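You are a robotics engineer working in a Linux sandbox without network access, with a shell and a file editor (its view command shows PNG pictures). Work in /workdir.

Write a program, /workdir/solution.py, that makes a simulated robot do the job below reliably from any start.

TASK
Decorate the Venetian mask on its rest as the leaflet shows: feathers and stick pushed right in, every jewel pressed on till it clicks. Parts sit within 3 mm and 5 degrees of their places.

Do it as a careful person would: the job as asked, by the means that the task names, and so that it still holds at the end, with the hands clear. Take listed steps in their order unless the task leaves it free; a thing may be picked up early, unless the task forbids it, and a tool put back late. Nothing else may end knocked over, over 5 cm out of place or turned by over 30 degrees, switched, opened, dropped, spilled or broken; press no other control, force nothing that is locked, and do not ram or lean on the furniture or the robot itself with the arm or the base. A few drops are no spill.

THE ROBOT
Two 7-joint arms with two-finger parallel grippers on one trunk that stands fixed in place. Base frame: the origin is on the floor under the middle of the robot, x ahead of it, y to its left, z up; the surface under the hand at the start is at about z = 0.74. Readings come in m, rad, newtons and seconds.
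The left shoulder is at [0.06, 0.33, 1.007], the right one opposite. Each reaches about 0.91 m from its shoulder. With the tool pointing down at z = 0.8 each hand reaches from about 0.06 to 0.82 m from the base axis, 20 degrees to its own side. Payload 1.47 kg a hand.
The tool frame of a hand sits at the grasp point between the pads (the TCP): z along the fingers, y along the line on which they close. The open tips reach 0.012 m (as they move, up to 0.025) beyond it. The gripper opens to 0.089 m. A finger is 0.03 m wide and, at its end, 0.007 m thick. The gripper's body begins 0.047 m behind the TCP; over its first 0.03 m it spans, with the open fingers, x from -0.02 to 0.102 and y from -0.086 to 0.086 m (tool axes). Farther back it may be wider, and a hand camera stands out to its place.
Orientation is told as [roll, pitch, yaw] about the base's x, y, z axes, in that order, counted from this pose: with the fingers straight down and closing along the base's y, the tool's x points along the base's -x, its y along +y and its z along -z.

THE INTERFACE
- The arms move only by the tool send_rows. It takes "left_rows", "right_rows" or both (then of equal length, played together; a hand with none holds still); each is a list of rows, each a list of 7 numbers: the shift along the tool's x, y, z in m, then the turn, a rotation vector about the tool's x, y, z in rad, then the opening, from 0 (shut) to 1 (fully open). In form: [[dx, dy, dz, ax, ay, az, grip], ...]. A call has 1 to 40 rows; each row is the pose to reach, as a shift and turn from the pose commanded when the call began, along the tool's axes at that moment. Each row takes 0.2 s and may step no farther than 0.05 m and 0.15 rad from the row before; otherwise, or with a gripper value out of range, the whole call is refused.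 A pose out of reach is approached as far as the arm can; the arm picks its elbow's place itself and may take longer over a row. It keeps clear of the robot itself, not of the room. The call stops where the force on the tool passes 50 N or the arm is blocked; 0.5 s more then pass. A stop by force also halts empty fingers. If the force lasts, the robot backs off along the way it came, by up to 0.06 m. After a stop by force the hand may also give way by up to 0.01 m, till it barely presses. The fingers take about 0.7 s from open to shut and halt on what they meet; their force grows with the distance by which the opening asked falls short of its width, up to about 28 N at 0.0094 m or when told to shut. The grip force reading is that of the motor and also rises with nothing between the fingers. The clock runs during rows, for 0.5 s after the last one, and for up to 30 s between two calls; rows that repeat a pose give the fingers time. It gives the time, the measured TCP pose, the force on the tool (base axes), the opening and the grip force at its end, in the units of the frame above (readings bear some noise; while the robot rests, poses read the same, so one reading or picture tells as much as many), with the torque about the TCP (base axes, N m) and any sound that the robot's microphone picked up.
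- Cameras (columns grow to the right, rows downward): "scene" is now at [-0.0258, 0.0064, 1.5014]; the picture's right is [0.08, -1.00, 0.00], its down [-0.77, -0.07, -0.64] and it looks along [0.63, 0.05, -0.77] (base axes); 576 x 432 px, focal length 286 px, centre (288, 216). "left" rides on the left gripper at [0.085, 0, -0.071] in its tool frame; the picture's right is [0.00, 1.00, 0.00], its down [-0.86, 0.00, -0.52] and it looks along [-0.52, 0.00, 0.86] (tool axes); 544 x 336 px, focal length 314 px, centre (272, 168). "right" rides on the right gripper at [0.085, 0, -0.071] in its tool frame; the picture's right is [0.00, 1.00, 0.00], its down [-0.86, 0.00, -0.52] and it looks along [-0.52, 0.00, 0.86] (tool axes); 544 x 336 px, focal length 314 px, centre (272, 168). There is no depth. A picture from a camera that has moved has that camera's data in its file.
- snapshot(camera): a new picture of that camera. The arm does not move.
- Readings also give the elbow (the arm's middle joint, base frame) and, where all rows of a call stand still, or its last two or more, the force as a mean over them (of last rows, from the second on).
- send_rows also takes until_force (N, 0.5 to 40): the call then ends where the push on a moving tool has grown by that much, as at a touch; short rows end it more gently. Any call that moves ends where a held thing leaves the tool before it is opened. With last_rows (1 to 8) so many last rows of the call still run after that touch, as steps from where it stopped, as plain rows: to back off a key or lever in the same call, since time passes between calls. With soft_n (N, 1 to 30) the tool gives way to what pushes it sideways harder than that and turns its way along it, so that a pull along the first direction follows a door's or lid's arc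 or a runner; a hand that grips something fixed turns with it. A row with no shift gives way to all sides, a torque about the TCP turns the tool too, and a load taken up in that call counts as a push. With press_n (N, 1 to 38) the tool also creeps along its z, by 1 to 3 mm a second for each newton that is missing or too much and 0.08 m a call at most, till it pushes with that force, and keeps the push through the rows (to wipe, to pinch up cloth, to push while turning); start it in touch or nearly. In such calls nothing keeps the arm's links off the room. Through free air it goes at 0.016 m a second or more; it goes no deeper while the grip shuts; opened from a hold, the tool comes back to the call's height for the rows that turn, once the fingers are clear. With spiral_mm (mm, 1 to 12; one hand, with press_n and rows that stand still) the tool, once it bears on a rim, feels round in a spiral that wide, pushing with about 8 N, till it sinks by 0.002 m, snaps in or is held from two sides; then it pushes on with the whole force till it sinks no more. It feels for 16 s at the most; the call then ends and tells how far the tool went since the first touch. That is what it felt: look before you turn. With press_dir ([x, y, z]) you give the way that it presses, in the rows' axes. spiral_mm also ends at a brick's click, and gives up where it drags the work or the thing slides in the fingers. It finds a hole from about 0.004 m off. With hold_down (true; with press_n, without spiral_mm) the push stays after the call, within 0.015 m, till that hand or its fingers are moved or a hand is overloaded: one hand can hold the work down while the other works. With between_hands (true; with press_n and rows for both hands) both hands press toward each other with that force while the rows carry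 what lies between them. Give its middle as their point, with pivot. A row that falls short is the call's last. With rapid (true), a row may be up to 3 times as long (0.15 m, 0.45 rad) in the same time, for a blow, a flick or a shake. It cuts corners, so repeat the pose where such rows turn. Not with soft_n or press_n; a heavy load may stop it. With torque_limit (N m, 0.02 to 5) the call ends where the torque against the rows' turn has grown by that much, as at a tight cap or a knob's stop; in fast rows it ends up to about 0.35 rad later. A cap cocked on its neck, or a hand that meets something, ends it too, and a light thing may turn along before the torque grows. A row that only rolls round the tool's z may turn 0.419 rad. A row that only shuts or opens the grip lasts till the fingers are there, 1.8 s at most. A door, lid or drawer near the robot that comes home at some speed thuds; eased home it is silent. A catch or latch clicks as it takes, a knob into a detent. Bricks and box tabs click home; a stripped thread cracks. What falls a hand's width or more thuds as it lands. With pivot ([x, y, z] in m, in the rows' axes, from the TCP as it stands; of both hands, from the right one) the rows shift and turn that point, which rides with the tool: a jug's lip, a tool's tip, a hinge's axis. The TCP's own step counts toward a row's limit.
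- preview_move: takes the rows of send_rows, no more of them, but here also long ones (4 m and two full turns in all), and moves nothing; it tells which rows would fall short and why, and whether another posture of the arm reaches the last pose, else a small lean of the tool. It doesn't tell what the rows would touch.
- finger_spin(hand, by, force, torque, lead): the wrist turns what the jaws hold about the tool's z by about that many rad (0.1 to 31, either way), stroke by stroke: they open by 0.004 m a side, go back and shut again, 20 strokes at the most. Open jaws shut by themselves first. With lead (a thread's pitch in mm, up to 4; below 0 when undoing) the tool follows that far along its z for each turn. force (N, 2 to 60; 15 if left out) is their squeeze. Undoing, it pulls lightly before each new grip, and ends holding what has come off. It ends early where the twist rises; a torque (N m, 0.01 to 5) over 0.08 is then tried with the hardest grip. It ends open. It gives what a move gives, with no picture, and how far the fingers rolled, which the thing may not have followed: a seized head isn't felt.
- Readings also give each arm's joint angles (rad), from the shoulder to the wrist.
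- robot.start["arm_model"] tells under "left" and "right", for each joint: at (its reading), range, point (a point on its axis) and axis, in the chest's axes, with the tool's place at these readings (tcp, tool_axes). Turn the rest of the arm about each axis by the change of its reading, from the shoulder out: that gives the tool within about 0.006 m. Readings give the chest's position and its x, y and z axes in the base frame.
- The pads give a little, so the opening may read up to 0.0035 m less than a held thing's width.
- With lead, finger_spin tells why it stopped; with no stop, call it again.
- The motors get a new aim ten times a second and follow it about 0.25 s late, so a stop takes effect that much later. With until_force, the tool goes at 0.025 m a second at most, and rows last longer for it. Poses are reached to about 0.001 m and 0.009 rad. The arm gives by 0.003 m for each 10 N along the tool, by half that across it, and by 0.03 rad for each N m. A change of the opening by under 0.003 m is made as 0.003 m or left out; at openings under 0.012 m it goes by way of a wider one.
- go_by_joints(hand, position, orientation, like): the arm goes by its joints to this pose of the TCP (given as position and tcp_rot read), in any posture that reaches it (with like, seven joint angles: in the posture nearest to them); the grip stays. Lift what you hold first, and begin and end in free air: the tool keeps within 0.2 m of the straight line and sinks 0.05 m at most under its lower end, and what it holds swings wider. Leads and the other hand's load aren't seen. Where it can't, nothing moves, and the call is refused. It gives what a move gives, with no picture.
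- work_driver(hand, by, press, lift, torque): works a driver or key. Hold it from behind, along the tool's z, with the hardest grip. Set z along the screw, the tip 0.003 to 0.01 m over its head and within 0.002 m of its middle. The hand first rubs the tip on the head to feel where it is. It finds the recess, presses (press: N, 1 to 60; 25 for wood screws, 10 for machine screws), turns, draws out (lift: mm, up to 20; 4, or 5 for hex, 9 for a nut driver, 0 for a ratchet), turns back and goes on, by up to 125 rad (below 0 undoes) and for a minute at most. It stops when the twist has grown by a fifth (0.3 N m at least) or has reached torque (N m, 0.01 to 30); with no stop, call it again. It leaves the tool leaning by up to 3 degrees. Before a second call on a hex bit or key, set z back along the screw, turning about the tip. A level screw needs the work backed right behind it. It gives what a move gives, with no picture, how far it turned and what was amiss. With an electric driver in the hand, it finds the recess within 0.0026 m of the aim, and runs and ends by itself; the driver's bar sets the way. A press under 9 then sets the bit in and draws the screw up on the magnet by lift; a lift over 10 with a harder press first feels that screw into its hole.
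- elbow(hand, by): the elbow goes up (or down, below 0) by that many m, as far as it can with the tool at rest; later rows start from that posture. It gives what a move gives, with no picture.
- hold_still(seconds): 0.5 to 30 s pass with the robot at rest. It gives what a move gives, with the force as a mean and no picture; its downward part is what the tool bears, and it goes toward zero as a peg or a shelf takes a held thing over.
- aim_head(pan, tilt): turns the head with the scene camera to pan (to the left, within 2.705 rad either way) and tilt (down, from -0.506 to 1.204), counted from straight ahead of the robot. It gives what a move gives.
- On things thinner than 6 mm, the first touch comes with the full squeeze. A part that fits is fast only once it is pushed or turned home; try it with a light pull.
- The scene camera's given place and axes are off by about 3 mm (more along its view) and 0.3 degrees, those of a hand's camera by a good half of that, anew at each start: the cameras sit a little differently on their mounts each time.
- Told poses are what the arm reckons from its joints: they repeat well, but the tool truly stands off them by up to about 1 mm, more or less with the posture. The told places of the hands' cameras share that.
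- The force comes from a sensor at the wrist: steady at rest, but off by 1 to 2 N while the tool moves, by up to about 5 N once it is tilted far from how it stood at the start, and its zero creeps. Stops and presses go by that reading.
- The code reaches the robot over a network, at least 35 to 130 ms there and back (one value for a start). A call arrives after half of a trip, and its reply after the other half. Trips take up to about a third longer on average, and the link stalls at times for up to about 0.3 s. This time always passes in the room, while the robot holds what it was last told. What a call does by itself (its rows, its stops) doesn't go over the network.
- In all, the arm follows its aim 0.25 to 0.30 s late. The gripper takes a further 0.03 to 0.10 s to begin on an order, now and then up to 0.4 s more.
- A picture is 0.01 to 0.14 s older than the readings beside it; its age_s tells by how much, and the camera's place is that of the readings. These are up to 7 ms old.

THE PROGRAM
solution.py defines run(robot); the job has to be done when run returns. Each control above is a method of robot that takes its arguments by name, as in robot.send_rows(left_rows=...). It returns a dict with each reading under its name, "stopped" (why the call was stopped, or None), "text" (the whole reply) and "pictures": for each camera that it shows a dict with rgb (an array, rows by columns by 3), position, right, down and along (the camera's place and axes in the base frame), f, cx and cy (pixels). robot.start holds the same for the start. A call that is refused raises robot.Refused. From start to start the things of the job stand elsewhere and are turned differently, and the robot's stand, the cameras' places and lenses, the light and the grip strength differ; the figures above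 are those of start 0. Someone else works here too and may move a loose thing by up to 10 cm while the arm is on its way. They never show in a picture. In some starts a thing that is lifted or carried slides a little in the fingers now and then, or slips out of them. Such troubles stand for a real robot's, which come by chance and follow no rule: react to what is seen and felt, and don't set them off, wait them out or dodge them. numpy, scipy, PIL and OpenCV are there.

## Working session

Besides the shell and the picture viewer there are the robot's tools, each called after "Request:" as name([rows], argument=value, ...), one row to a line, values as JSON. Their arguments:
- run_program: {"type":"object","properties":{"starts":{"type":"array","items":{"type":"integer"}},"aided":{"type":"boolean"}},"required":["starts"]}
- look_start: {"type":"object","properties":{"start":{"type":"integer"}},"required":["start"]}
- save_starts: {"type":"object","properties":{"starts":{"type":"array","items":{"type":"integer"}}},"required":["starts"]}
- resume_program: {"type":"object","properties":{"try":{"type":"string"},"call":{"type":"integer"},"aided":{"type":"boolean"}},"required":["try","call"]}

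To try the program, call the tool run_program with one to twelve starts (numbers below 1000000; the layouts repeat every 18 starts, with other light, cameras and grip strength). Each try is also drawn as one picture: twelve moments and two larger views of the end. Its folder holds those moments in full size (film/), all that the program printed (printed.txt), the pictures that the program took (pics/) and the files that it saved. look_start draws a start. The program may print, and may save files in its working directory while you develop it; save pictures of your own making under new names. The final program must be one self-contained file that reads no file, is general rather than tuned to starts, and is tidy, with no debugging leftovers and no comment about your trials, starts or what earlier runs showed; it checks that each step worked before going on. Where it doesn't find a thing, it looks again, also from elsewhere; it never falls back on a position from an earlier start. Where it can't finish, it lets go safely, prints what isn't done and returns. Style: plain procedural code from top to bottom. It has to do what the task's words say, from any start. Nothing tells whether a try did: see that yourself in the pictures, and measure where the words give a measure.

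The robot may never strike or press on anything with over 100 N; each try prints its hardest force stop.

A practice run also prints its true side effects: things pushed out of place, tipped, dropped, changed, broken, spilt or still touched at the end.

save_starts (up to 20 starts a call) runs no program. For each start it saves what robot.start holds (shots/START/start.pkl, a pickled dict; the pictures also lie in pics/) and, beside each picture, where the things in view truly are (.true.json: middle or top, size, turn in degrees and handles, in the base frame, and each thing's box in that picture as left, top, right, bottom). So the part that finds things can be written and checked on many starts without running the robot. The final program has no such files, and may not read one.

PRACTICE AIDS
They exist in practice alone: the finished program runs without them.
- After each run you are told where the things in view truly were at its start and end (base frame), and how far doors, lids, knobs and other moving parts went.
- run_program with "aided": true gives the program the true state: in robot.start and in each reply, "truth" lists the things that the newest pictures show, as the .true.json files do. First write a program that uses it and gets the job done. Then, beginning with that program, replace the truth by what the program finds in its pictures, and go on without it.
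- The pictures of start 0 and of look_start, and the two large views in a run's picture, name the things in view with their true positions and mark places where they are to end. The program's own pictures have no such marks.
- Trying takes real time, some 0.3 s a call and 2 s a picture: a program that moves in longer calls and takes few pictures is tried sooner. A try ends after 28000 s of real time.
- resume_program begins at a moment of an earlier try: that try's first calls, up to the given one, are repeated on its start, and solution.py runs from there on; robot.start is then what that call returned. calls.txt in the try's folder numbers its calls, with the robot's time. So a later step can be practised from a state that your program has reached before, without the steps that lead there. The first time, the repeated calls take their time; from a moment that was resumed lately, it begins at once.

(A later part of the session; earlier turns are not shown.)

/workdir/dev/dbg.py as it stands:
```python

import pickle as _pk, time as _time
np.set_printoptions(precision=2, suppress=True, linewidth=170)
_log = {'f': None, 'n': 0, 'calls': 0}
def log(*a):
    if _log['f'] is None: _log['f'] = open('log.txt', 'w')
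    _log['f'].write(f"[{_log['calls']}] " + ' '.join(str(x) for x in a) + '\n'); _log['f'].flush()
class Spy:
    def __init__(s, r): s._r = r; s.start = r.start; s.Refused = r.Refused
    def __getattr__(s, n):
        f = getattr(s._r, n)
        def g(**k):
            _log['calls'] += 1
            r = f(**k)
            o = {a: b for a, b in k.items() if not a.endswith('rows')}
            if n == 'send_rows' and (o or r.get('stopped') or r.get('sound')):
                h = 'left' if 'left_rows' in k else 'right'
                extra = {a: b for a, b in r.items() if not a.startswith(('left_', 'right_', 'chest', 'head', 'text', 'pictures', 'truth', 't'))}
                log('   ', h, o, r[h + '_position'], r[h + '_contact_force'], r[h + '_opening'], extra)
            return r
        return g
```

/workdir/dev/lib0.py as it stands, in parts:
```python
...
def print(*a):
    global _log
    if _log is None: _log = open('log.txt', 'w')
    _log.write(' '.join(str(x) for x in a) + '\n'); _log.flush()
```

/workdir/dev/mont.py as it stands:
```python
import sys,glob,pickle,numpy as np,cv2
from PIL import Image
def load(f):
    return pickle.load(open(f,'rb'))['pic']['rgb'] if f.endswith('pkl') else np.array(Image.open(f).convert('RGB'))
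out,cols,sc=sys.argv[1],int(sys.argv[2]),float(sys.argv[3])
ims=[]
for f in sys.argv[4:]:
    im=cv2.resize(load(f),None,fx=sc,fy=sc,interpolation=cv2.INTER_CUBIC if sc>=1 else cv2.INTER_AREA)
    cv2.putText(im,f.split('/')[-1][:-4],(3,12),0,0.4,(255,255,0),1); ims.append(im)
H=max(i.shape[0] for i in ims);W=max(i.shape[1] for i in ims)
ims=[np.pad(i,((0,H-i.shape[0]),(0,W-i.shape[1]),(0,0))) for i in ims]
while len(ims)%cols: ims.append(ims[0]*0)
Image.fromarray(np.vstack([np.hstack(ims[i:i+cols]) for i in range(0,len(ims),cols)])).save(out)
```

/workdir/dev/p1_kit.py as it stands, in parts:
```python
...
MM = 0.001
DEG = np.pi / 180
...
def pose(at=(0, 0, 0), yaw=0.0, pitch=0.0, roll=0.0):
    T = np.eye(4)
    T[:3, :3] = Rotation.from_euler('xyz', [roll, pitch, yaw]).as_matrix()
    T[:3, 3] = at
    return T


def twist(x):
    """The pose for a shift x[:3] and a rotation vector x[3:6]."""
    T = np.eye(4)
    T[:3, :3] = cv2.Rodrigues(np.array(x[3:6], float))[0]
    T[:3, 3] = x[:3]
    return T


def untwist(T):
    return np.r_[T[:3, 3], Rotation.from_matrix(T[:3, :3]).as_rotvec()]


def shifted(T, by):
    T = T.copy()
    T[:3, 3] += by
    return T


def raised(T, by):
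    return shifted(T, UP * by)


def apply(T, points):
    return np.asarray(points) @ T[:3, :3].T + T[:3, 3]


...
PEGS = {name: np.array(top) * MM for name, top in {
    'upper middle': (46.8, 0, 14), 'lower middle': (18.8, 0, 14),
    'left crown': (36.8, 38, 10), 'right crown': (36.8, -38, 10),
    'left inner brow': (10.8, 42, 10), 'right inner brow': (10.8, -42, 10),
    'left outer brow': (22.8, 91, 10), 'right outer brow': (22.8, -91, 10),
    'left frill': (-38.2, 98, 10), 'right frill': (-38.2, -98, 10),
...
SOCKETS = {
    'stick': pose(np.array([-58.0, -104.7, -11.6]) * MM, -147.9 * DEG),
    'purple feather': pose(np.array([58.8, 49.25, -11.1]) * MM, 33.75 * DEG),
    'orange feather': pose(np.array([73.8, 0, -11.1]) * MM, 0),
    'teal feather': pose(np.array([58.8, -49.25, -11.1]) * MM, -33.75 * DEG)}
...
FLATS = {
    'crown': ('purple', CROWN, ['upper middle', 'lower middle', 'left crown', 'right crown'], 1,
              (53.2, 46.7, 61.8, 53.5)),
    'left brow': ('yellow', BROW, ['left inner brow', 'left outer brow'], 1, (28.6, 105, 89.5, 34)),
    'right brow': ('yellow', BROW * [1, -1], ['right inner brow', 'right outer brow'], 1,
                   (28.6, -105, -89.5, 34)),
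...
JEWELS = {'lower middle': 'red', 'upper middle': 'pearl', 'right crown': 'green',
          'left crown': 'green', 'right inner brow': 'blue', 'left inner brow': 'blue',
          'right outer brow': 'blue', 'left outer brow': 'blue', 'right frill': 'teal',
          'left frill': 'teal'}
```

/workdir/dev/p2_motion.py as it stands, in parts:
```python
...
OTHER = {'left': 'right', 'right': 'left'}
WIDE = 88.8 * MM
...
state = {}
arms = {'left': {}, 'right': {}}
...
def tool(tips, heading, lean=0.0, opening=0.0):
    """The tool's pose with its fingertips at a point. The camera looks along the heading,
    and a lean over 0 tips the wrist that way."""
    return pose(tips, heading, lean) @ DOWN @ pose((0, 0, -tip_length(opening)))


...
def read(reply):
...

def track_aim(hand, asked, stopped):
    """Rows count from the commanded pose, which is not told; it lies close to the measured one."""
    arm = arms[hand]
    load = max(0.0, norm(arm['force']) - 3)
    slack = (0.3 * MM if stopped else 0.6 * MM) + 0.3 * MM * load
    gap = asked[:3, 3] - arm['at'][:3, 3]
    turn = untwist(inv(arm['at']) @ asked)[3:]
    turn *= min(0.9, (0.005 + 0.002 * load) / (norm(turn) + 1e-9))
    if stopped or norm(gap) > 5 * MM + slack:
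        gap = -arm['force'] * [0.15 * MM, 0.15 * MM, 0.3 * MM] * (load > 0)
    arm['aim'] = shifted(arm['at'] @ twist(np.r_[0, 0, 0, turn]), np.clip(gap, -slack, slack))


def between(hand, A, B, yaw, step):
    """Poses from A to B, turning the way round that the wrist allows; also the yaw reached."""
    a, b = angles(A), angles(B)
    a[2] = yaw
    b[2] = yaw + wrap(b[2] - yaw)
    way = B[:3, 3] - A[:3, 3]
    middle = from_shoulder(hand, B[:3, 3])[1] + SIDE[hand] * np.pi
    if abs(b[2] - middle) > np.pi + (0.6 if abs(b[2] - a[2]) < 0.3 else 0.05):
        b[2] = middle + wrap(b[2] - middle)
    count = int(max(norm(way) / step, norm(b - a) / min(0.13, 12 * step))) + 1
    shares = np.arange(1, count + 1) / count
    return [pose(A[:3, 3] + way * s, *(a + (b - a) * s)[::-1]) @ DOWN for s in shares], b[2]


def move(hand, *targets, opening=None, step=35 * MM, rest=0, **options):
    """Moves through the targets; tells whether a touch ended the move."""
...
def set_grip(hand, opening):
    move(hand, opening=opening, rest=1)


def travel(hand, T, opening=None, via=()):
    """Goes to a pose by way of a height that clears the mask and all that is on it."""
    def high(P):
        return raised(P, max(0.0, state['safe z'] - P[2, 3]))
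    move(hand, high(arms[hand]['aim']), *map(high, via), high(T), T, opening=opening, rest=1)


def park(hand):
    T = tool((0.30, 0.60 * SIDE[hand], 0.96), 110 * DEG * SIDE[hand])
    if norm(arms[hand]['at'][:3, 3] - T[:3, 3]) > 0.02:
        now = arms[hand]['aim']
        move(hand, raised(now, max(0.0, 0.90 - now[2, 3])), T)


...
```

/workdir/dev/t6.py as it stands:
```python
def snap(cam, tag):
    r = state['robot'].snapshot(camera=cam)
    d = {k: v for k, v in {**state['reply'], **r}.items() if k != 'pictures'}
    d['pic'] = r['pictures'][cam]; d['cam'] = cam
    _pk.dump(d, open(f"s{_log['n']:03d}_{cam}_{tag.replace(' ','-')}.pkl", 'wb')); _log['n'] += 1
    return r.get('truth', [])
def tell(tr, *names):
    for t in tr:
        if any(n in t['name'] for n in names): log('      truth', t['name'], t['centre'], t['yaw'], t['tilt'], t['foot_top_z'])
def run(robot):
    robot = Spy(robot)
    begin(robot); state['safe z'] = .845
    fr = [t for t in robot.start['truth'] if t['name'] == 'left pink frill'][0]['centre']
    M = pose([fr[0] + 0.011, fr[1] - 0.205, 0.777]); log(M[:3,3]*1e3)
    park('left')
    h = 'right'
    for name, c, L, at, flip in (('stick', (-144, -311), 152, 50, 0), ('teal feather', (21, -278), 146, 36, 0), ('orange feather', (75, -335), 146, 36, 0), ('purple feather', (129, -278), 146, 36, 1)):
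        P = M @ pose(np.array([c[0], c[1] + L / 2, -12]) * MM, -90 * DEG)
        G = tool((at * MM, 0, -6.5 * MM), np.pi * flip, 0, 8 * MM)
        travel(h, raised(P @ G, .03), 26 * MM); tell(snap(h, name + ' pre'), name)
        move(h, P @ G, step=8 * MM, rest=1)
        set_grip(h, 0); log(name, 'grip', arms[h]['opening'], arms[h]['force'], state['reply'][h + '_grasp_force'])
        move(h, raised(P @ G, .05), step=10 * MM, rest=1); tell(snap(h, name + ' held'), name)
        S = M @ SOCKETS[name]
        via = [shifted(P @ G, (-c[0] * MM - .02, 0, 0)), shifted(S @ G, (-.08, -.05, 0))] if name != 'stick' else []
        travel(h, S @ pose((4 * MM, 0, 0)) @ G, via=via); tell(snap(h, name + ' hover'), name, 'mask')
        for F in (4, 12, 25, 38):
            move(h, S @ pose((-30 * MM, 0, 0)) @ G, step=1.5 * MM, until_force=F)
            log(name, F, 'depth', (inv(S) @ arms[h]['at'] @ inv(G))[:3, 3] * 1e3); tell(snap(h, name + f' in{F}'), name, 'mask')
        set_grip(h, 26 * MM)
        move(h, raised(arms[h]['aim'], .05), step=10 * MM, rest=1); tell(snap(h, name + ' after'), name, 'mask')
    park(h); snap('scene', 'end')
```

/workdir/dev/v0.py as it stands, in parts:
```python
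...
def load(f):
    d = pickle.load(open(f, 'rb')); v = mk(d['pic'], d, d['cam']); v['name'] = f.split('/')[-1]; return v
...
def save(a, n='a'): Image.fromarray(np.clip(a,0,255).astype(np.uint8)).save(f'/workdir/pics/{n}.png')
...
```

Request:
run_program(starts=[0], aided=true)

```text
start 0: the program crashed; ended at 59 s after 38 calls; force stops 0; side effects: none; picture: runs/008_start0/film.png
truly, at the start (base frame, m): lilac crown middle [0.563, 0.46, 0.761], turned -90.0 degrees; pink petal middle [0.566, 0.328, 0.761], turned -90.0 degrees; left yellow brow middle [0.444, 0.465, 0.761], turned -90.0 degrees; left pink frill middle [0.466, 0.335, 0.761], turned -90.0 degrees; right yellow brow middle [0.428, -0.205, 0.761], turned -90.0 degrees; right pink frill middle [0.426, -0.075, 0.761], turned -90.0 degrees; purple feather middle [0.606, -0.148, 0.765], turned -180.0 degrees; orange feather middle [0.552, -0.205, 0.765], turned -180.0 degrees; teal feather middle [0.498, -0.148, 0.765], turned -180.0 degrees; gold stick middle [0.333, -0.181, 0.765], turned -180.0 degrees; red jewel middle [0.363, 0.192, 0.758], turned -90.0 degrees; card mask middle [0.477, 0.13, 0.774], turned -90.0 degrees; mask work board middle [0.458, 0.13, 0.758], turned -90.0 degrees; mask leaflet middle [0.784, 0.237, 0.873], turned -93.0 degrees
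truly, at the end (base frame, m): lilac crown middle [0.56, 0.461, 0.761], turned -90.0 degrees; pink petal middle [0.563, 0.329, 0.761], turned -90.0 degrees; left yellow brow middle [0.441, 0.466, 0.761], turned -90.0 degrees; left pink frill middle [0.463, 0.336, 0.761], turned -90.0 degrees; right yellow brow middle [0.42, -0.201, 0.761], turned -89.0 degrees; right pink frill middle [0.421, -0.07, 0.761], turned -90.0 degrees; purple feather middle [0.601, -0.144, 0.765], turned 180.0 degrees; orange feather middle [0.547, -0.2, 0.765], turned 180.0 degrees; teal feather middle [0.578, 0.052, 0.763], turned -124.0 degrees; gold stick middle [0.368, 0.0, 0.762], turned 120.0 degrees; red jewel middle [0.36, 0.193, 0.758], turned -90.0 degrees; card mask middle [0.474, 0.132, 0.774], turned -90.0 degrees; mask work board middle [0.454, 0.131, 0.758], turned -90.0 degrees; mask leaflet middle [0.784, 0.237, 0.873], turned -93.0 degrees
Traceback (most recent call last):
  File "solution.py", line 363, in run
    move(h, raised(arms[h]['aim'], .05), step=10 * MM, rest=1); tell(snap(h, name + ' after'), name, 'mask')
    ~~~~^^^^^^^^^^^^^^^^^^^^^^^^^^^^^^^^^^^^^^^^^^^^^^^^^^^^^^
  File "solution.py", line 268, in move
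    raise Trouble(f'the {hand} arm fell short')
<run_path>.Trouble: the right arm fell short
```

```bash
cd /workdir && cut -c1-260 runs/008_start0/log.txt | grep -v leaflet; rm -f pics/a.png; python3 dev/mont.py pics/a.png 3 1 runs/008_start0/s00{1,2,3,6,7,9}*.pkl runs/008_start0/s01{0,1,4}*.pkl
```

```text
[0] [477. 130. 777.]
[3]       truth gold stick [0.333, -0.181, 0.765] -180.0 0 [0.758, 0.772]
[5] stick grip 0.0085 [ 0.1 -0.2  0. ] 27.7
[7]       truth gold stick [0.333, -0.181, 0.815] -180.0 0 [0.808, 0.822]
[9]       truth gold stick [0.35, -0.017, 0.765] 122.0 0 [0.758, 0.773]
[9]       truth card mask [0.477, 0.13, 0.774] -90.0 0 [0.758, 0.791]
[9]       truth mask work board [0.458, 0.13, 0.758] -90.0 0 [0.74, 0.777]
[10]     right {'until_force': 4} [0.3973, 0.0111, 0.7834] [-0.3, -0.4, -0.1] 0.0085 {'stopped': "stopped in row 22 (right hand): the force on the tool changed by as much as was asked; the commanded pose now lies on the row's line, as far along as the tool got
[10] stick 4 depth [-24.07   0.53  -0.28]
[11]       truth gold stick [0.374, -0.003, 0.765] 122.0 0 [0.758, 0.772]
[11]       truth card mask [0.478, 0.131, 0.774] -90.0 0 [0.758, 0.791]
[11]       truth mask work board [0.458, 0.13, 0.758] -90.0 0 [0.74, 0.777]
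[12]     right {'until_force': 12} [0.3975, 0.0113, 0.7835] [-0.3, -0.1, 0.1] 0.0085 {'stopped': "stopped in row 4 (right hand): the force on the tool changed by as much as was asked; the commanded pose now lies on the row's line, as far along as the tool got"
[12] stick 12 depth [-24.18   0.44  -0.63]
[13]       truth gold stick [0.375, -0.003, 0.765] 122.0 0 [0.758, 0.772]
[13]       truth card mask [0.477, 0.131, 0.774] -89.0 0 [0.758, 0.791]
[13]       truth mask work board [0.458, 0.13, 0.758] -90.0 0 [0.74, 0.777]
[14]     right {'until_force': 25} [0.3974, 0.0114, 0.7834] [-9.3, -7.9, 4.4] 0.0085 {'stopped': None, "right joints allow a turn about the tool's z of": [3.491, -4.014]}
[14] stick 25 depth [-24.22   0.27  -0.53]
[15]       truth gold stick [0.374, -0.002, 0.765] 122.0 0 [0.758, 0.772]
[15]       truth card mask [0.477, 0.131, 0.775] -89.0 0 [0.758, 0.791]
[15]       truth mask work board [0.458, 0.13, 0.758] -90.0 0 [0.74, 0.777]
[16]     right {'until_force': 38} [0.3976, 0.0114, 0.7829] [-10.8, -8.5, 5.0] 0.0085 {'stopped': None, "right joints allow a turn about the tool's z of": [3.491, -4.014]}
[16] stick 38 depth [-24.36   0.42  -1.13]
[17]       truth gold stick [0.375, -0.002, 0.765] 122.0 1 [0.757, 0.772]
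[17]       truth card mask [0.477, 0.131, 0.775] -89.0 0 [0.758, 0.791]
[17]       truth mask work board [0.458, 0.13, 0.758] -90.0 0 [0.74, 0.777]
[20]       truth gold stick [0.374, -0.002, 0.762] 122.0 3 [0.751, 0.773]
[20]       truth card mask [0.477, 0.131, 0.774] -90.0 0 [0.758, 0.791]
[20]       truth mask work board [0.458, 0.13, 0.758] -90.0 0 [0.74, 0.777]
[22]       truth teal feather [0.498, -0.148, 0.765] -180.0 0 [0.761, 0.769]
[24] teal feather grip 0.0085 [0.8 0.2 0. ] 27.7
[26]       truth teal feather [0.497, -0.146, 0.817] -180.0 2 [0.809, 0.824]
[28]       truth teal feather [0.601, 0.039, 0.769] -124.0 3 [0.761, 0.777]
[28]       truth card mask [0.476, 0.13, 0.774] -90.0 0 [0.758, 0.791]
[28]       truth mask work board [0.457, 0.129, 0.758] -90.0 0 [0.74, 0.777]
[29]     right {'until_force': 4} [0.5637, 0.0628, 0.7848] [0.5, -0.2, -0.1] 0.0081 {'stopped': "stopped in row 8 (right hand): the force on the tool changed by as much as was asked; the commanded pose now lies on the row's line, as far along as the tool got",
[29] teal feather 4 depth [-2.74  0.86  0.44]
[30]       truth teal feather [0.595, 0.042, 0.769] -124.0 3 [0.761, 0.777]
[30]       truth card mask [0.476, 0.13, 0.774] -90.0 0 [0.758, 0.791]
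[30]       truth mask work board [0.457, 0.129, 0.758] -90.0 0 [0.74, 0.777]
[31]     right {'until_force': 12} [0.5472, 0.0721, 0.7852] [8.7, -5.0, 1.4] 0.0081 {'stopped': None, "right joints allow a turn about the tool's z of": [5.236, -1.571]}
[31] teal feather 12 depth [-21.71  -0.57   1.02]
[32]       truth teal feather [0.579, 0.051, 0.769] -124.0 3 [0.762, 0.776]
[32]       truth card mask [0.476, 0.13, 0.775] -90.0 0 [0.758, 0.791]
[32]       truth mask work board [0.457, 0.129, 0.758] -90.0 0 [0.74, 0.777]
[33]     right {'until_force': 25} [0.5471, 0.0721, 0.7852] [12.3, -10.5, 3.1] 0.0081 {'stopped': None, "right joints allow a turn about the tool's z of": [5.236, -1.745]}
[33] teal feather 25 depth [-21.74  -0.52   0.91]
[34]       truth teal feather [0.579, 0.051, 0.769] -124.0 3 [0.762, 0.776]
[34]       truth card mask [0.476, 0.13, 0.774] -90.0 0 [0.758, 0.791]
[34]       truth mask work board [0.457, 0.129, 0.758] -90.0 0 [0.74, 0.777]
[35]     right {'until_force': 38} [0.5447, 0.0739, 0.7851] [12.5, -8.8, 2.8] 0.0081 {'stopped': None, "right joints allow a turn about the tool's z of": [5.236, -1.745]}
[35] teal feather 38 depth [-24.66  -0.32   0.67]
[36]       truth teal feather [0.576, 0.053, 0.769] -124.0 3 [0.762, 0.776]
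[36]       truth card mask [0.473, 0.132, 0.774] -90.0 0 [0.758, 0.791]
[36]       truth mask work board [0.455, 0.131, 0.758] -90.0 0 [0.74, 0.777]
```

View /workdir/pics/a.png

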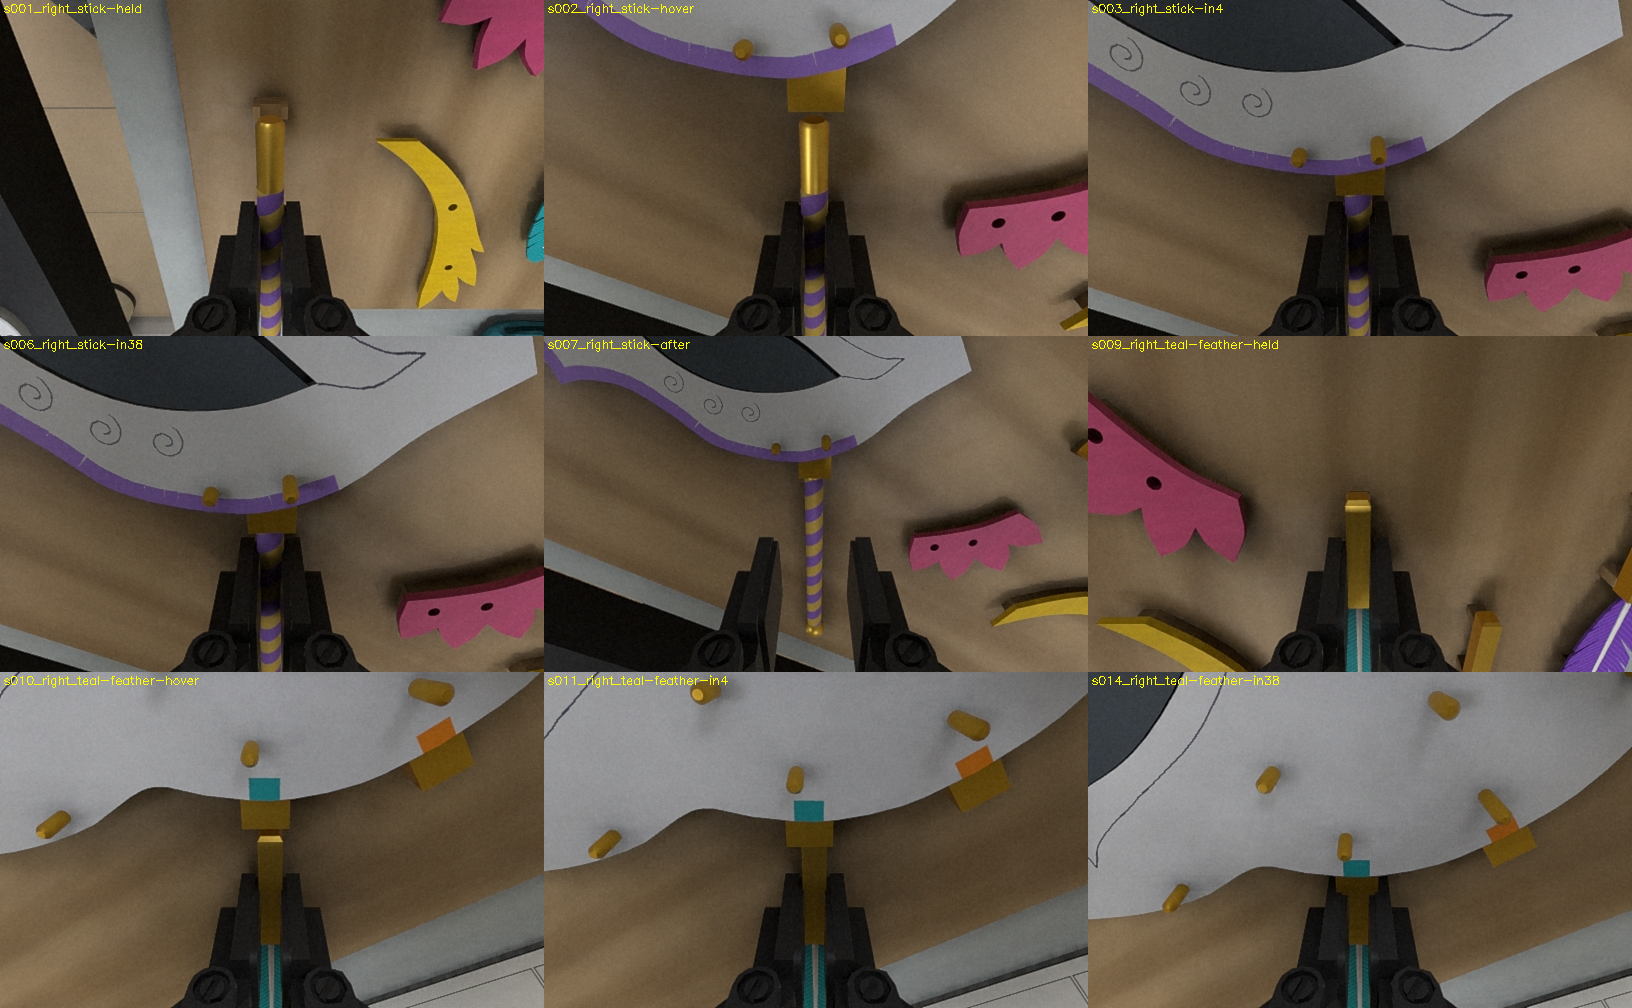

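```bash
cd /workdir && python3 - <<'E'
import pickle,glob
for f in sorted(glob.glob('runs/008_start0/s0*_in*.pkl')+glob.glob('runs/008_start0/s0*-in*.pkl')):
    d=pickle.load(open(f,'rb')); print(f[-28:], d['t'], d['right_moment'], [k for k in d if not k.startswith(('left_','right_','chest','head'))])
print(d['text'][:1500])
E
cat runs/008_start0/calls.txt | tr '\n' ';'; ls runs/008_start0/film; rm -f pics/a.png; python3 - <<'E'
import sys; sys.path.insert(0,'/workdir/dev')
from v0 import *
a=load(glob.glob('/workdir/runs/008_start0/s009*')[0])['rgb'][130:336,340:544]
b=load(glob.glob('/workdir/runs/007_start4/s006*')[0])['rgb'][50:256,340:544]
c=load(glob.glob('/workdir/runs/008_start0/s009*')[0])['rgb'][100:306,170:374]
save(cv2.resize(np.hstack([a,b,c])*1.5,None,fx=2.6,fy=2.6,interpolation=cv2.INTER_CUBIC))
E
```

```text
rt0/s003_right_stick-in4.pkl 22.1 [0.01, 0.01, 0.0] ['stopped', 'text', 't', "right joints allow a turn about the tool's z of", 'stopped in row 22 (right hand)', 'truth', 'taken', 'pic', 'cam']
t0/s004_right_stick-in12.pkl 24.4 [0.01, -0.03, 0.0] ['stopped', 'text', 't', "right joints allow a turn about the tool's z of", 'stopped in row 4 (right hand)', 'truth', 'taken', 'pic', 'cam']
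t0/s005_right_stick-in25.pkl 26.0 [-0.01, -0.02, -0.02] ['stopped', 'text', 't', "right joints allow a turn about the tool's z of", 'truth', 'taken', 'pic', 'cam']
t0/s006_right_stick-in38.pkl 27.2 [-0.04, 0.01, 0.12] ['stopped', 'text', 't', "right joints allow a turn about the tool's z of", 'truth', 'taken', 'pic', 'cam']
1_right_teal-feather-in4.pkl 46.4 [-0.01, 0.04, 0.01] ['stopped', 'text', 't', "right joints allow a turn about the tool's z of", 'stopped in row 8 (right hand)', 'truth', 'taken', 'pic', 'cam']
_right_teal-feather-in12.pkl 51.0 [0.07, 0.16, 0.02] ['stopped', 'text', 't', "right joints allow a turn about the tool's z of", 'truth', 'taken', 'pic', 'cam']
_right_teal-feather-in25.pkl 52.9 [0.1, 0.2, 0.09] ['stopped', 'text', 't', "right joints allow a turn about the tool's z of", 'truth', 'taken', 'pic', 'cam']
_right_teal-feather-in38.pkl 54.2 [0.04, 0.15, 0.06] ['stopped', 'text', 't', "right joints allow a turn about the tool's z of", 'truth', 'taken', 'pic', 'cam']
taken
1 3.8 s send_rows;2 8.3 s send_rows;3 8.4 s snapshot;4 10.1 s send_rows;5 11.7 s send_rows;6 13.8 s send_rows;7 13.9 s snapshot;8 17.0 s send_rows;9 17.1 s snapshot;10 22.1 s send_rows;11 22.2 s snapshot;12 24.4 s send_rows;13 24.5 s snapshot;14 26.0 s send_rows;15 26.1 s snapshot;16 27.2 s send_rows;17 27.4 s snapshot;18 29.1 s send_rows;19 31.2 s send_rows;20 31.4 s snapshot;21 34.2 s send_rows;22 34.4 s snapshot;23 36.1 s send_rows;24 37.6 s send_rows;25 39.7 s send_rows;26 39.8 s snapshot;27 43.9 s send_rows;28 44.1 s snapshot;29 46.4 s send_rows;30 46.5 s snapshot;31 51.0 s send_rows;32 51.2 s snapshot;33 52.9 s send_rows;34 53.1 s snapshot;35 54.2 s send_rows;36 54.3 s snapshot;37 56.4 s send_rows;38 58.5 s send_rows;00_0s.png
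01_8s.png
02_14s.png
03_22s.png
04_27s.png
05_34s.png
06_34s.png
07_40s.png
08_46s.png
09_53s.png
10_59s.png
11_59s.png
```

View /workdir/pics/a.png

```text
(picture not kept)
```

```bash
cd /workdir
cat > dev/t7.py <<'E'
def run(robot):
    r = robot.start; log(r['text'][:900])
    def show(tag, r): log(tag, r['t'], r['right_position'], r['right_contact_force'], r['stopped'])
    show('start', r)
    show('still', robot.send_rows(right_rows=[[0]*7]*2))
    for i in range(6):
        show('back 2', robot.send_rows(right_rows=[[-.002,0,0,0,0,0,0]]*2))
E
cat dev/p1_kit.py dev/p2_motion.py dev/dbg.py dev/t7.py > solution.py
```

```text
(no output)
```

Request:
resume_program(try="008_start0", call=31, aided=true)

```text
start 0: the program ran to its end; ended at 59 s after 7 calls; force stops 0; side effects: sm plume teal is still touched; picture: runs/009_start0/film.png
truly, at the start (base frame, m): lilac crown middle [0.563, 0.46, 0.761], turned -90.0 degrees; pink petal middle [0.566, 0.328, 0.761], turned -90.0 degrees; left yellow brow middle [0.444, 0.465, 0.761], turned -90.0 degrees; left pink frill middle [0.466, 0.335, 0.761], turned -90.0 degrees; right yellow brow middle [0.428, -0.205, 0.761], turned -90.0 degrees; right pink frill middle [0.426, -0.075, 0.761], turned -90.0 degrees; purple feather middle [0.606, -0.148, 0.765], turned -180.0 degrees; orange feather middle [0.552, -0.205, 0.765], turned -180.0 degrees; teal feather middle [0.498, -0.148, 0.765], turned -180.0 degrees; gold stick middle [0.333, -0.181, 0.765], turned -180.0 degrees; red jewel middle [0.363, 0.192, 0.758], turned -90.0 degrees; card mask middle [0.477, 0.13, 0.774], turned -90.0 degrees; mask work board middle [0.458, 0.13, 0.758], turned -90.0 degrees; mask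 leaflet middle [0.784, 0.237, 0.873], turned -93.0 degrees
truly, at the end (base frame, m): lilac crown middle [0.562, 0.459, 0.761], turned -90.0 degrees; pink petal middle [0.565, 0.327, 0.761], turned -90.0 degrees; left yellow brow middle [0.444, 0.464, 0.761], turned -90.0 degrees; left pink frill middle [0.465, 0.334, 0.761], turned -90.0 degrees; right yellow brow middle [0.422, -0.203, 0.761], turned -89.0 degrees; right pink frill middle [0.423, -0.072, 0.761], turned -90.0 degrees; purple feather middle [0.603, -0.145, 0.765], turned 180.0 degrees; orange feather middle [0.549, -0.202, 0.765], turned 180.0 degrees; teal feather middle [0.582, 0.051, 0.768], turned -123.0 degrees; gold stick middle [0.371, -0.002, 0.762], turned 120.0 degrees; red jewel middle [0.362, 0.192, 0.758], turned -90.0 degrees; card mask middle [0.476, 0.13, 0.774], turned -90.0 degrees; mask work board middle [0.457, 0.129, 0.758], turned -90.0 degrees; mask leaflet middle [0.784, 0.237, 0.873], turned -93.0 degrees
```

```bash
cd /workdir && cat $(ls -d runs/* | tail -1)/log.txt
```

```text
[0] t: 51.0
left_position: [0.3006, 0.6001, 0.9843]
left_tcp_rot: [-0.001, 0.002, 1.914]
left_contact_force: [0.1, 0.1, 0.0]
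left_moment: [-0.02, 0.01, 0.0]
left_opening: 0.0888
left_grasp_force: 0.0
left_joint angles: [0.279, -0.688, -0.916, 2.332, -0.546, 1.312, -1.583]
left_elbow: [-0.084, 0.415, 1.254]
right_position: [0.5473, 0.0721, 0.7851]
right_tcp_rot: [0.0, 0.0, -0.597]
right_contact_force: [8.7, -5.0, 1.4]
right_moment: [0.07, 0.16, 0.02]
right_opening: 0.0081
right_grasp_force: 27.9
right_joint angles: [0.314, 0.829, 0.508, 1.468, -0.454, 0.962, -1.599]
right_elbow: [0.2869, -0.229, 1.1711]
right joints allow a turn about the tool's z of: [5.236, -1.571]
chest position: [0.0001, 0.0001, 1.0071]
chest axes: [[1.0, 0.0, -0.0002], [0.0, 1.0, 0.0001], [0.0002, -0.0001, 1.0]]
head pan, tilt: [0.084, 0.881]
[0] start 51.0 [0.5473, 0.0721, 0.7851] [8.7, -5.0, 1.4] None
[0] still 52.1 [0.5472, 0.0721, 0.7851] [8.6, -5.0, 1.5] None
[0] back 2 53.2 [0.5473, 0.0721, 0.7851] [5.6, -5.3, 2.3] None
[0] back 2 54.3 [0.5473, 0.0721, 0.7851] [5.0, -2.9, 1.8] None
[0] back 2 55.4 [0.5475, 0.0722, 0.7851] [2.1, -3.0, 2.5] None
[0] back 2 56.5 [0.5477, 0.0723, 0.785] [0.8, -2.3, 2.6] None
[0] back 2 57.6 [0.5485, 0.0727, 0.7848] [-1.2, 0.3, 2.9] None
[0] back 2 58.7 [0.5507, 0.0711, 0.7847] [-1.0, 0.7, 2.4] None
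```

```bash
cd /workdir && python3 - <<'E'
s=open('dev/p2_motion.py').read()
a=s.index('def track_aim'); b=s.index('def between')
s=s[:a]+'''def track_aim(hand, asked, stopped):
    """Rows count from the commanded pose, which is not told. It lies close to the measured pose,
    but for the way by which the arm gives under a load."""
    arm = arms[hand]
    load = max(0.0, norm(arm['force']) - 1)
    slack = 0.3 * MM if stopped else 0.6 * MM + 1.2 * MM * load
    gap = np.clip(asked[:3, 3] - arm['at'][:3, 3], -slack, slack)
    turn = untwist(inv(arm['at']) @ asked)[3:]
    turn *= min(0.9, (0.005 + 0.002 * load) / (norm(turn) + 1e-9))
    arm['aim'] = shifted(arm['at'] @ twist(np.r_[0, 0, 0, turn]), gap)


'''+s[b:]
open('dev/p2_motion.py','w').write(s)
s=open('dev/dbg.py').read()
a=s.index("            if n == 'send_rows'"); b=s.index("            return r\n")
s=s[:a]+'''            if n == 'send_rows':
                h = 'left' if 'left_rows' in k else 'right'
                extra = [l[:110] for l in r['text'].split('\\n') if not l.startswith(('left', 'right', 'chest', 'head', 't:', 'stopped in row'))]
                if o or extra or r['stopped']: log('   ', h, o, r[h + '_position'], r[h + '_contact_force'], r[h + '_opening'], (r['stopped'] or '')[:17], extra)
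'''+s[b:]
open('dev/dbg.py','w').write(s)
s=open('dev/t6.py').read()
a=s.index("    h = 'right'")
s=s[:a]+'''    h = 'right'
    for name, c, L, at, flip in (('stick', (-144, -311), 152, 50, 0), ('teal feather', (21, -278), 146, 42, 0), ('orange feather', (75, -335), 146, 42, 0), ('purple feather', (129, -278), 146, 42, 1)):
        P = M @ pose(np.array([c[0], c[1] + L / 2, -12]) * MM, -90 * DEG)
        lean = {'orange feather': -15, 'purple feather': 0}.get(name, 0) * DEG
        G = tool((at * MM, 0, (-6.5 if name == 'stick' else -3.2 + 15 * abs(np.sin(lean))) * MM), np.pi * flip, lean, 8 * MM)
        travel(h, raised(P @ G, .03), 26 * MM); tell(snap(h, name + ' pre'), name)
        move(h, P @ G, step=8 * MM, rest=1)
        set_grip(h, 0); log(name, 'grip', arms[h]['opening'], arms[h]['force'], state['reply'][h + '_grasp_force'])
        move(h, raised(P @ G, .05), step=10 * MM, rest=1); tell(snap(h, name + ' held'), name)
        S = M @ SOCKETS[name]
        via = [shifted(P @ G, (-c[0] * MM - .02, 0, 0)), shifted(S @ G, (-.08, -.05, 0))] if name != 'stick' else []
        travel(h, S @ pose((4 * MM, 0, 0)) @ G, via=via); tell(snap(h, name + ' hover'), name)
        for F in (4, 8):
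            move(h, S @ pose((-36 * MM, 0, 0)) @ G, step=1.5 * MM, until_force=F)
            log(name, F, 'depth', (inv(S) @ arms[h]['at'] @ inv(G))[:3, 3] * 1e3)
        tell(snap(h, name + f' in{F}'), name, 'card mask')
        set_grip(h, 26 * MM)
        move(h, raised(arms[h]['aim'], .05), step=10 * MM, rest=1); tell(snap(h, name + ' after'), name, 'card mask')
    for name, h, c, b in (('crown', 'left', (86, 330), (43, 0)), ('left brow', 'left', (-33, 335), (3.85, 67.45)), ('right brow', 'right', (-49, -335), (3.85, -67.45)),
                          ('right frill', 'right', (-51, -205), (-41.1, -99.6)), ('left frill', 'left', (-11, 205), (-41.1, 99.6)), ('petal', 'left', (89, 198), (27.7, 0))):
        park(OTHER[h])
        _, _, pegs, layer, (gx, gy, hd, w) = FLATS[name]; key = name.split()[-1]
        if name == 'petal': hd = 180
        P = M @ pose(np.array([c[0] - b[0], c[1] - b[1], -14]) * MM)
        G = tool((gx * MM, gy * MM, -4.5 * MM), hd * DEG, 0, w * MM)
        travel(h, raised(P @ G, .04), (w + 10) * MM); snap(h, name + ' pre')
        move(h, P @ G, step=8 * MM, rest=1)
        set_grip(h, (w - 5) * MM); log(name, 'grip', w, arms[h]['opening'], arms[h]['force'], state['reply'][h + '_grasp_force'])
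        move(h, raised(P @ G, .05), step=10 * MM, rest=1); tell(snap(h, name + ' held'), key)
        travel(h, raised(M, 22 * MM) @ G); tell(snap(h, name + ' hover'), key, 'card mask')
        move(h, raised(M, (4 * layer - 4) * MM) @ G, step=1.5 * MM, until_force=4)
        d = (inv(M) @ arms[h]['at'] @ inv(G))[:3, 3] * 1e3; log(name, 'at', d)
        if d[2] > 4 * layer + 2:
            move(h, rest=1, press_n=8, spiral_mm=3); log(name, 'at', (inv(M) @ arms[h]['at'] @ inv(G))[:3, 3] * 1e3)
        snap(h, name + ' down')
        set_grip(h, (w + 6) * MM)
        move(h, raised(arms[h]['aim'], .05), step=10 * MM, rest=1); tell(snap(h, name + ' after'), key, 'card mask')
    J = {}
    for y in (0.30, 0.15, 0.0):
        travel(h, tool(apply(M, [-.16, y, .08]), 180 * DEG), WIDE)
        for t in snap(h, 'survey'):
            if 'jewel' in t['name'] or 'stud' in t['name']: J[tuple(t['centre'])] = t
    for i, (peg, col) in enumerate(JEWELS.items()):
        k = [k for k, t in J.items() if col in t['name']][0]; t = J.pop(k); w = t['size'][0]; log(peg, t['name'], k, t['tilt'])
        P = pose([*k[:2], t['foot_top_z'][0]])
        G = tool((0, 0, 1.2 * MM), np.pi, 0, w)
        if k[2] < .752: G = tool((0, 0, 1.2 * MM), np.pi, 0, w) @ pose((-8 * MM, 0, 0))
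        travel(h, raised(P @ G, .03), w + 12 * MM); snap(h, col + ' pre')
        move(h, P @ G, step=8 * MM, rest=1)
        set_grip(h, 0); log(col, 'grip', w, arms[h]['opening'], arms[h]['force'], state['reply'][h + '_grasp_force'])
        S = M @ pose(PEGS[peg])
        travel(h, raised(S, 12 * MM) @ G); tell(snap(h, col + ' hover'), col)
        move(h, raised(S, 2 * MM) @ G, step=5 * MM)
        move(h, raised(S, -12 * MM) @ G, step=1 * MM, until_force=3); log(col, 'at', (inv(S) @ arms[h]['at'] @ inv(G))[:3, 3] * 1e3)
        if i % 2: move(h, rest=1, press_n=30, spiral_mm=3); log(col, 'at', (inv(S) @ arms[h]['at'] @ inv(G))[:3, 3] * 1e3)
        else:
            for F in (8, 16, 35):
                move(h, raised(S, -25 * MM) @ G, step=1 * MM, until_force=F); log(col, 'at', (inv(S) @ arms[h]['at'] @ inv(G))[:3, 3] * 1e3)
                if 'click' in state['reply']['text']: break
        snap(h, col + ' down')
        set_grip(h, w + 8 * MM)
        move(h, raised(arms[h]['aim'], .04), step=10 * MM, rest=1); tell(snap(h, col + ' after'), col, 'card mask')
    travel(h, tool(apply(M, [-.02, 0, .12]), 180 * DEG), WIDE); tell(snap(h, 'end'), '')
    park(h); tell(snap('scene', 'end'), 'feather', 'stick')
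'''
open('dev/t6.py','w').write(s)
E
cat dev/p1_kit.py dev/p2_motion.py dev/dbg.py dev/t6.py > solution.py
```

```text
(no output)
```

Request:
run_program(starts=[0], aided=true)

```text
start 0: the program crashed; ended at 93 s after 50 calls; force stops 0; side effects: sm plume purple is still touched; picture: runs/010_start0/film.png
truly, at the start (base frame, m): lilac crown middle [0.563, 0.46, 0.761], turned -90.0 degrees; pink petal middle [0.566, 0.328, 0.761], turned -90.0 degrees; left yellow brow middle [0.444, 0.465, 0.761], turned -90.0 degrees; left pink frill middle [0.466, 0.335, 0.761], turned -90.0 degrees; right yellow brow middle [0.428, -0.205, 0.761], turned -90.0 degrees; right pink frill middle [0.426, -0.075, 0.761], turned -90.0 degrees; purple feather middle [0.606, -0.148, 0.765], turned -180.0 degrees; orange feather middle [0.552, -0.205, 0.765], turned -180.0 degrees; teal feather middle [0.498, -0.148, 0.765], turned -180.0 degrees; gold stick middle [0.333, -0.181, 0.765], turned -180.0 degrees; red jewel middle [0.363, 0.192, 0.758], turned -90.0 degrees; card mask middle [0.477, 0.13, 0.774], turned -90.0 degrees; mask work board middle [0.458, 0.13, 0.758], turned -90.0 degrees; mask leaflet middle [0.784, 0.237, 0.873], turned -93.0 degrees
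truly, at the end (base frame, m): lilac crown middle [0.562, 0.46, 0.761], turned -90.0 degrees; pink petal middle [0.566, 0.328, 0.761], turned -90.0 degrees; left yellow brow middle [0.444, 0.465, 0.761], turned -90.0 degrees; left pink frill middle [0.466, 0.335, 0.761], turned -90.0 degrees; right pink frill middle [0.426, -0.075, 0.761], turned -90.0 degrees; purple feather middle [0.58, 0.21, 0.823], turned -57.0 degrees; orange feather middle [0.601, 0.13, 0.764], turned -90.0 degrees; teal feather middle [0.595, 0.04, 0.754], turned -124.0 degrees; gold stick middle [0.373, -0.005, 0.762], turned 123.0 degrees; red jewel middle [0.363, 0.192, 0.758], turned -90.0 degrees; green jewel middle [0.363, 0.237, 0.757], turned -90.0 degrees; green jewel middle [0.306, 0.222, 0.757], turned -80.0 degrees; blue jewel middle [0.363, 0.282, 0.757], turned -90.0 degrees; card mask middle [0.477, 0.13, 0.774], turned -90.0 degrees; mask work board middle [0.458, 0.13, 0.758], turned -90.0 degrees; mask leaflet middle [0.787, 0.237, 0.873], turned -92.0 degrees
Traceback (most recent call last):
  File "solution.py", line 358, in run
    travel(h, S @ pose((4 * MM, 0, 0)) @ G, via=via); tell(snap(h, name + ' hover'), name)
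    ~~~~~~^^^^^^^^^^^^^^^^^^^^^^^^^^^^^^^^^^^^^^^^^^
  File "solution.py", line 292, in travel
    move(hand, high(arms[hand]['aim']), *map(high, via), high(T), T, opening=opening, rest=1)
    ~~~~^^^^^^^^^^^^^^^^^^^^^^^^^^^^^^^^^^^^^^^^^^^^^^^^^^^^^^^^^^^^^^^^^^^^^^^^^^^^^^^^^^^^^
  File "solution.py", line 267, in move
    raise Trouble(f'the {hand} arm fell short')
<run_path>.Trouble: the right arm fell short
```

```bash
cd /workdir && cat $(ls -d runs/* | tail -1)/log.txt | cut -c1-230
```

```text
[0] [477. 130. 777.]
[3]       truth gold stick [0.333, -0.181, 0.765] -180.0 0 [0.758, 0.772]
[5] stick grip 0.0085 [ 0.  -0.1  0.2] 27.5
[7]       truth gold stick [0.333, -0.181, 0.816] -180.0 0 [0.808, 0.823]
[9]       truth gold stick [0.35, -0.017, 0.766] 122.0 0 [0.759, 0.773]
[10]     right {'until_force': 4} [0.3969, 0.0114, 0.7839] [-0.4, -0.4, -0.2] 0.0085 stopped in row 21 []
[10] stick 4 depth [-23.89   0.06   0.22]
[11]     right {'until_force': 8} [0.3971, 0.0113, 0.7833] [-0.4, -0.4, 0.2] 0.0085 stopped in row 5  []
[11] stick 8 depth [-23.92   0.06  -0.63]
[12]       truth gold stick [0.374, -0.002, 0.765] 122.0 0 [0.758, 0.772]
[12]       truth card mask [0.477, 0.131, 0.774] -89.0 0 [0.758, 0.791]
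[15]       truth gold stick [0.374, -0.002, 0.762] 122.0 3 [0.751, 0.773]
[15]       truth card mask [0.477, 0.131, 0.774] -90.0 0 [0.758, 0.791]
[17]       truth teal feather [0.498, -0.148, 0.765] -180.0 0 [0.761, 0.769]
[19] teal feather grip 0.0148 [0.1 0.  0.3] 28.2
[21]       truth teal feather [0.498, -0.148, 0.815] -180.0 0 [0.811, 0.82]
[23]       truth teal feather [0.6, 0.038, 0.766] -123.0 0 [0.761, 0.77]
[24]     right {'until_force': 4} [0.5694, 0.0573, 0.788] [0.4, -0.1, -0.2] 0.0148 stopped in row 8  []
[24] teal feather 4 depth [-0.84 -0.67  0.14]
[25]     right {'until_force': 8} [0.5673, 0.0594, 0.7884] [1.7, -0.9, 0.0] 0.0141 stopped in row 9  []
[25] teal feather 8 depth [-3.79  0.29  0.63]
[26]       truth teal feather [0.594, 0.042, 0.767] -124.0 0 [0.763, 0.772]
[26]       truth card mask [0.476, 0.132, 0.774] -89.0 0 [0.758, 0.791]
[29]       truth teal feather [0.595, 0.04, 0.754] -124.0 3 [0.746, 0.761]
[29]       truth card mask [0.477, 0.131, 0.774] -90.0 0 [0.758, 0.791]
[31]       truth orange feather [0.552, -0.205, 0.765] -180.0 0 [0.761, 0.769]
[33] orange feather grip 0.0081 [0.2 0.6 0.1] 27.8
[35]       truth orange feather [0.552, -0.205, 0.816] -180.0 0 [0.811, 0.82]
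[37]       truth orange feather [0.627, 0.131, 0.769] -90.0 1 [0.763, 0.774]
[38]     right {'until_force': 4} [0.5632, 0.1296, 0.7919] [-0.3, 0.3, -0.2] 0.0081 stopped in row 21 []
[38] orange feather 4 depth [-23.13  -0.26   1.3 ]
[39]     right {'until_force': 8} [0.5616, 0.1297, 0.7909] [0.9, 0.0, 0.0] 0.0081 stopped in row 6  []
[39] orange feather 8 depth [-24.73  -0.23   0.3 ]
[40]       truth orange feather [0.599, 0.13, 0.768] -90.0 1 [0.763, 0.773]
[40]       truth card mask [0.476, 0.13, 0.775] -90.0 0 [0.758, 0.792]
[43]       truth orange feather [0.601, 0.13, 0.764] -90.0 2 [0.757, 0.771]
[43]       truth card mask [0.477, 0.13, 0.774] -90.0 0 [0.758, 0.791]
[45]       truth purple feather [0.606, -0.148, 0.765] -180.0 0 [0.761, 0.769]
[47] purple feather grip 0.0144 [ 0.   0.1 -0.1] 28.1
[49]       truth purple feather [0.606, -0.148, 0.815] 179.0 0 [0.811, 0.82]
```

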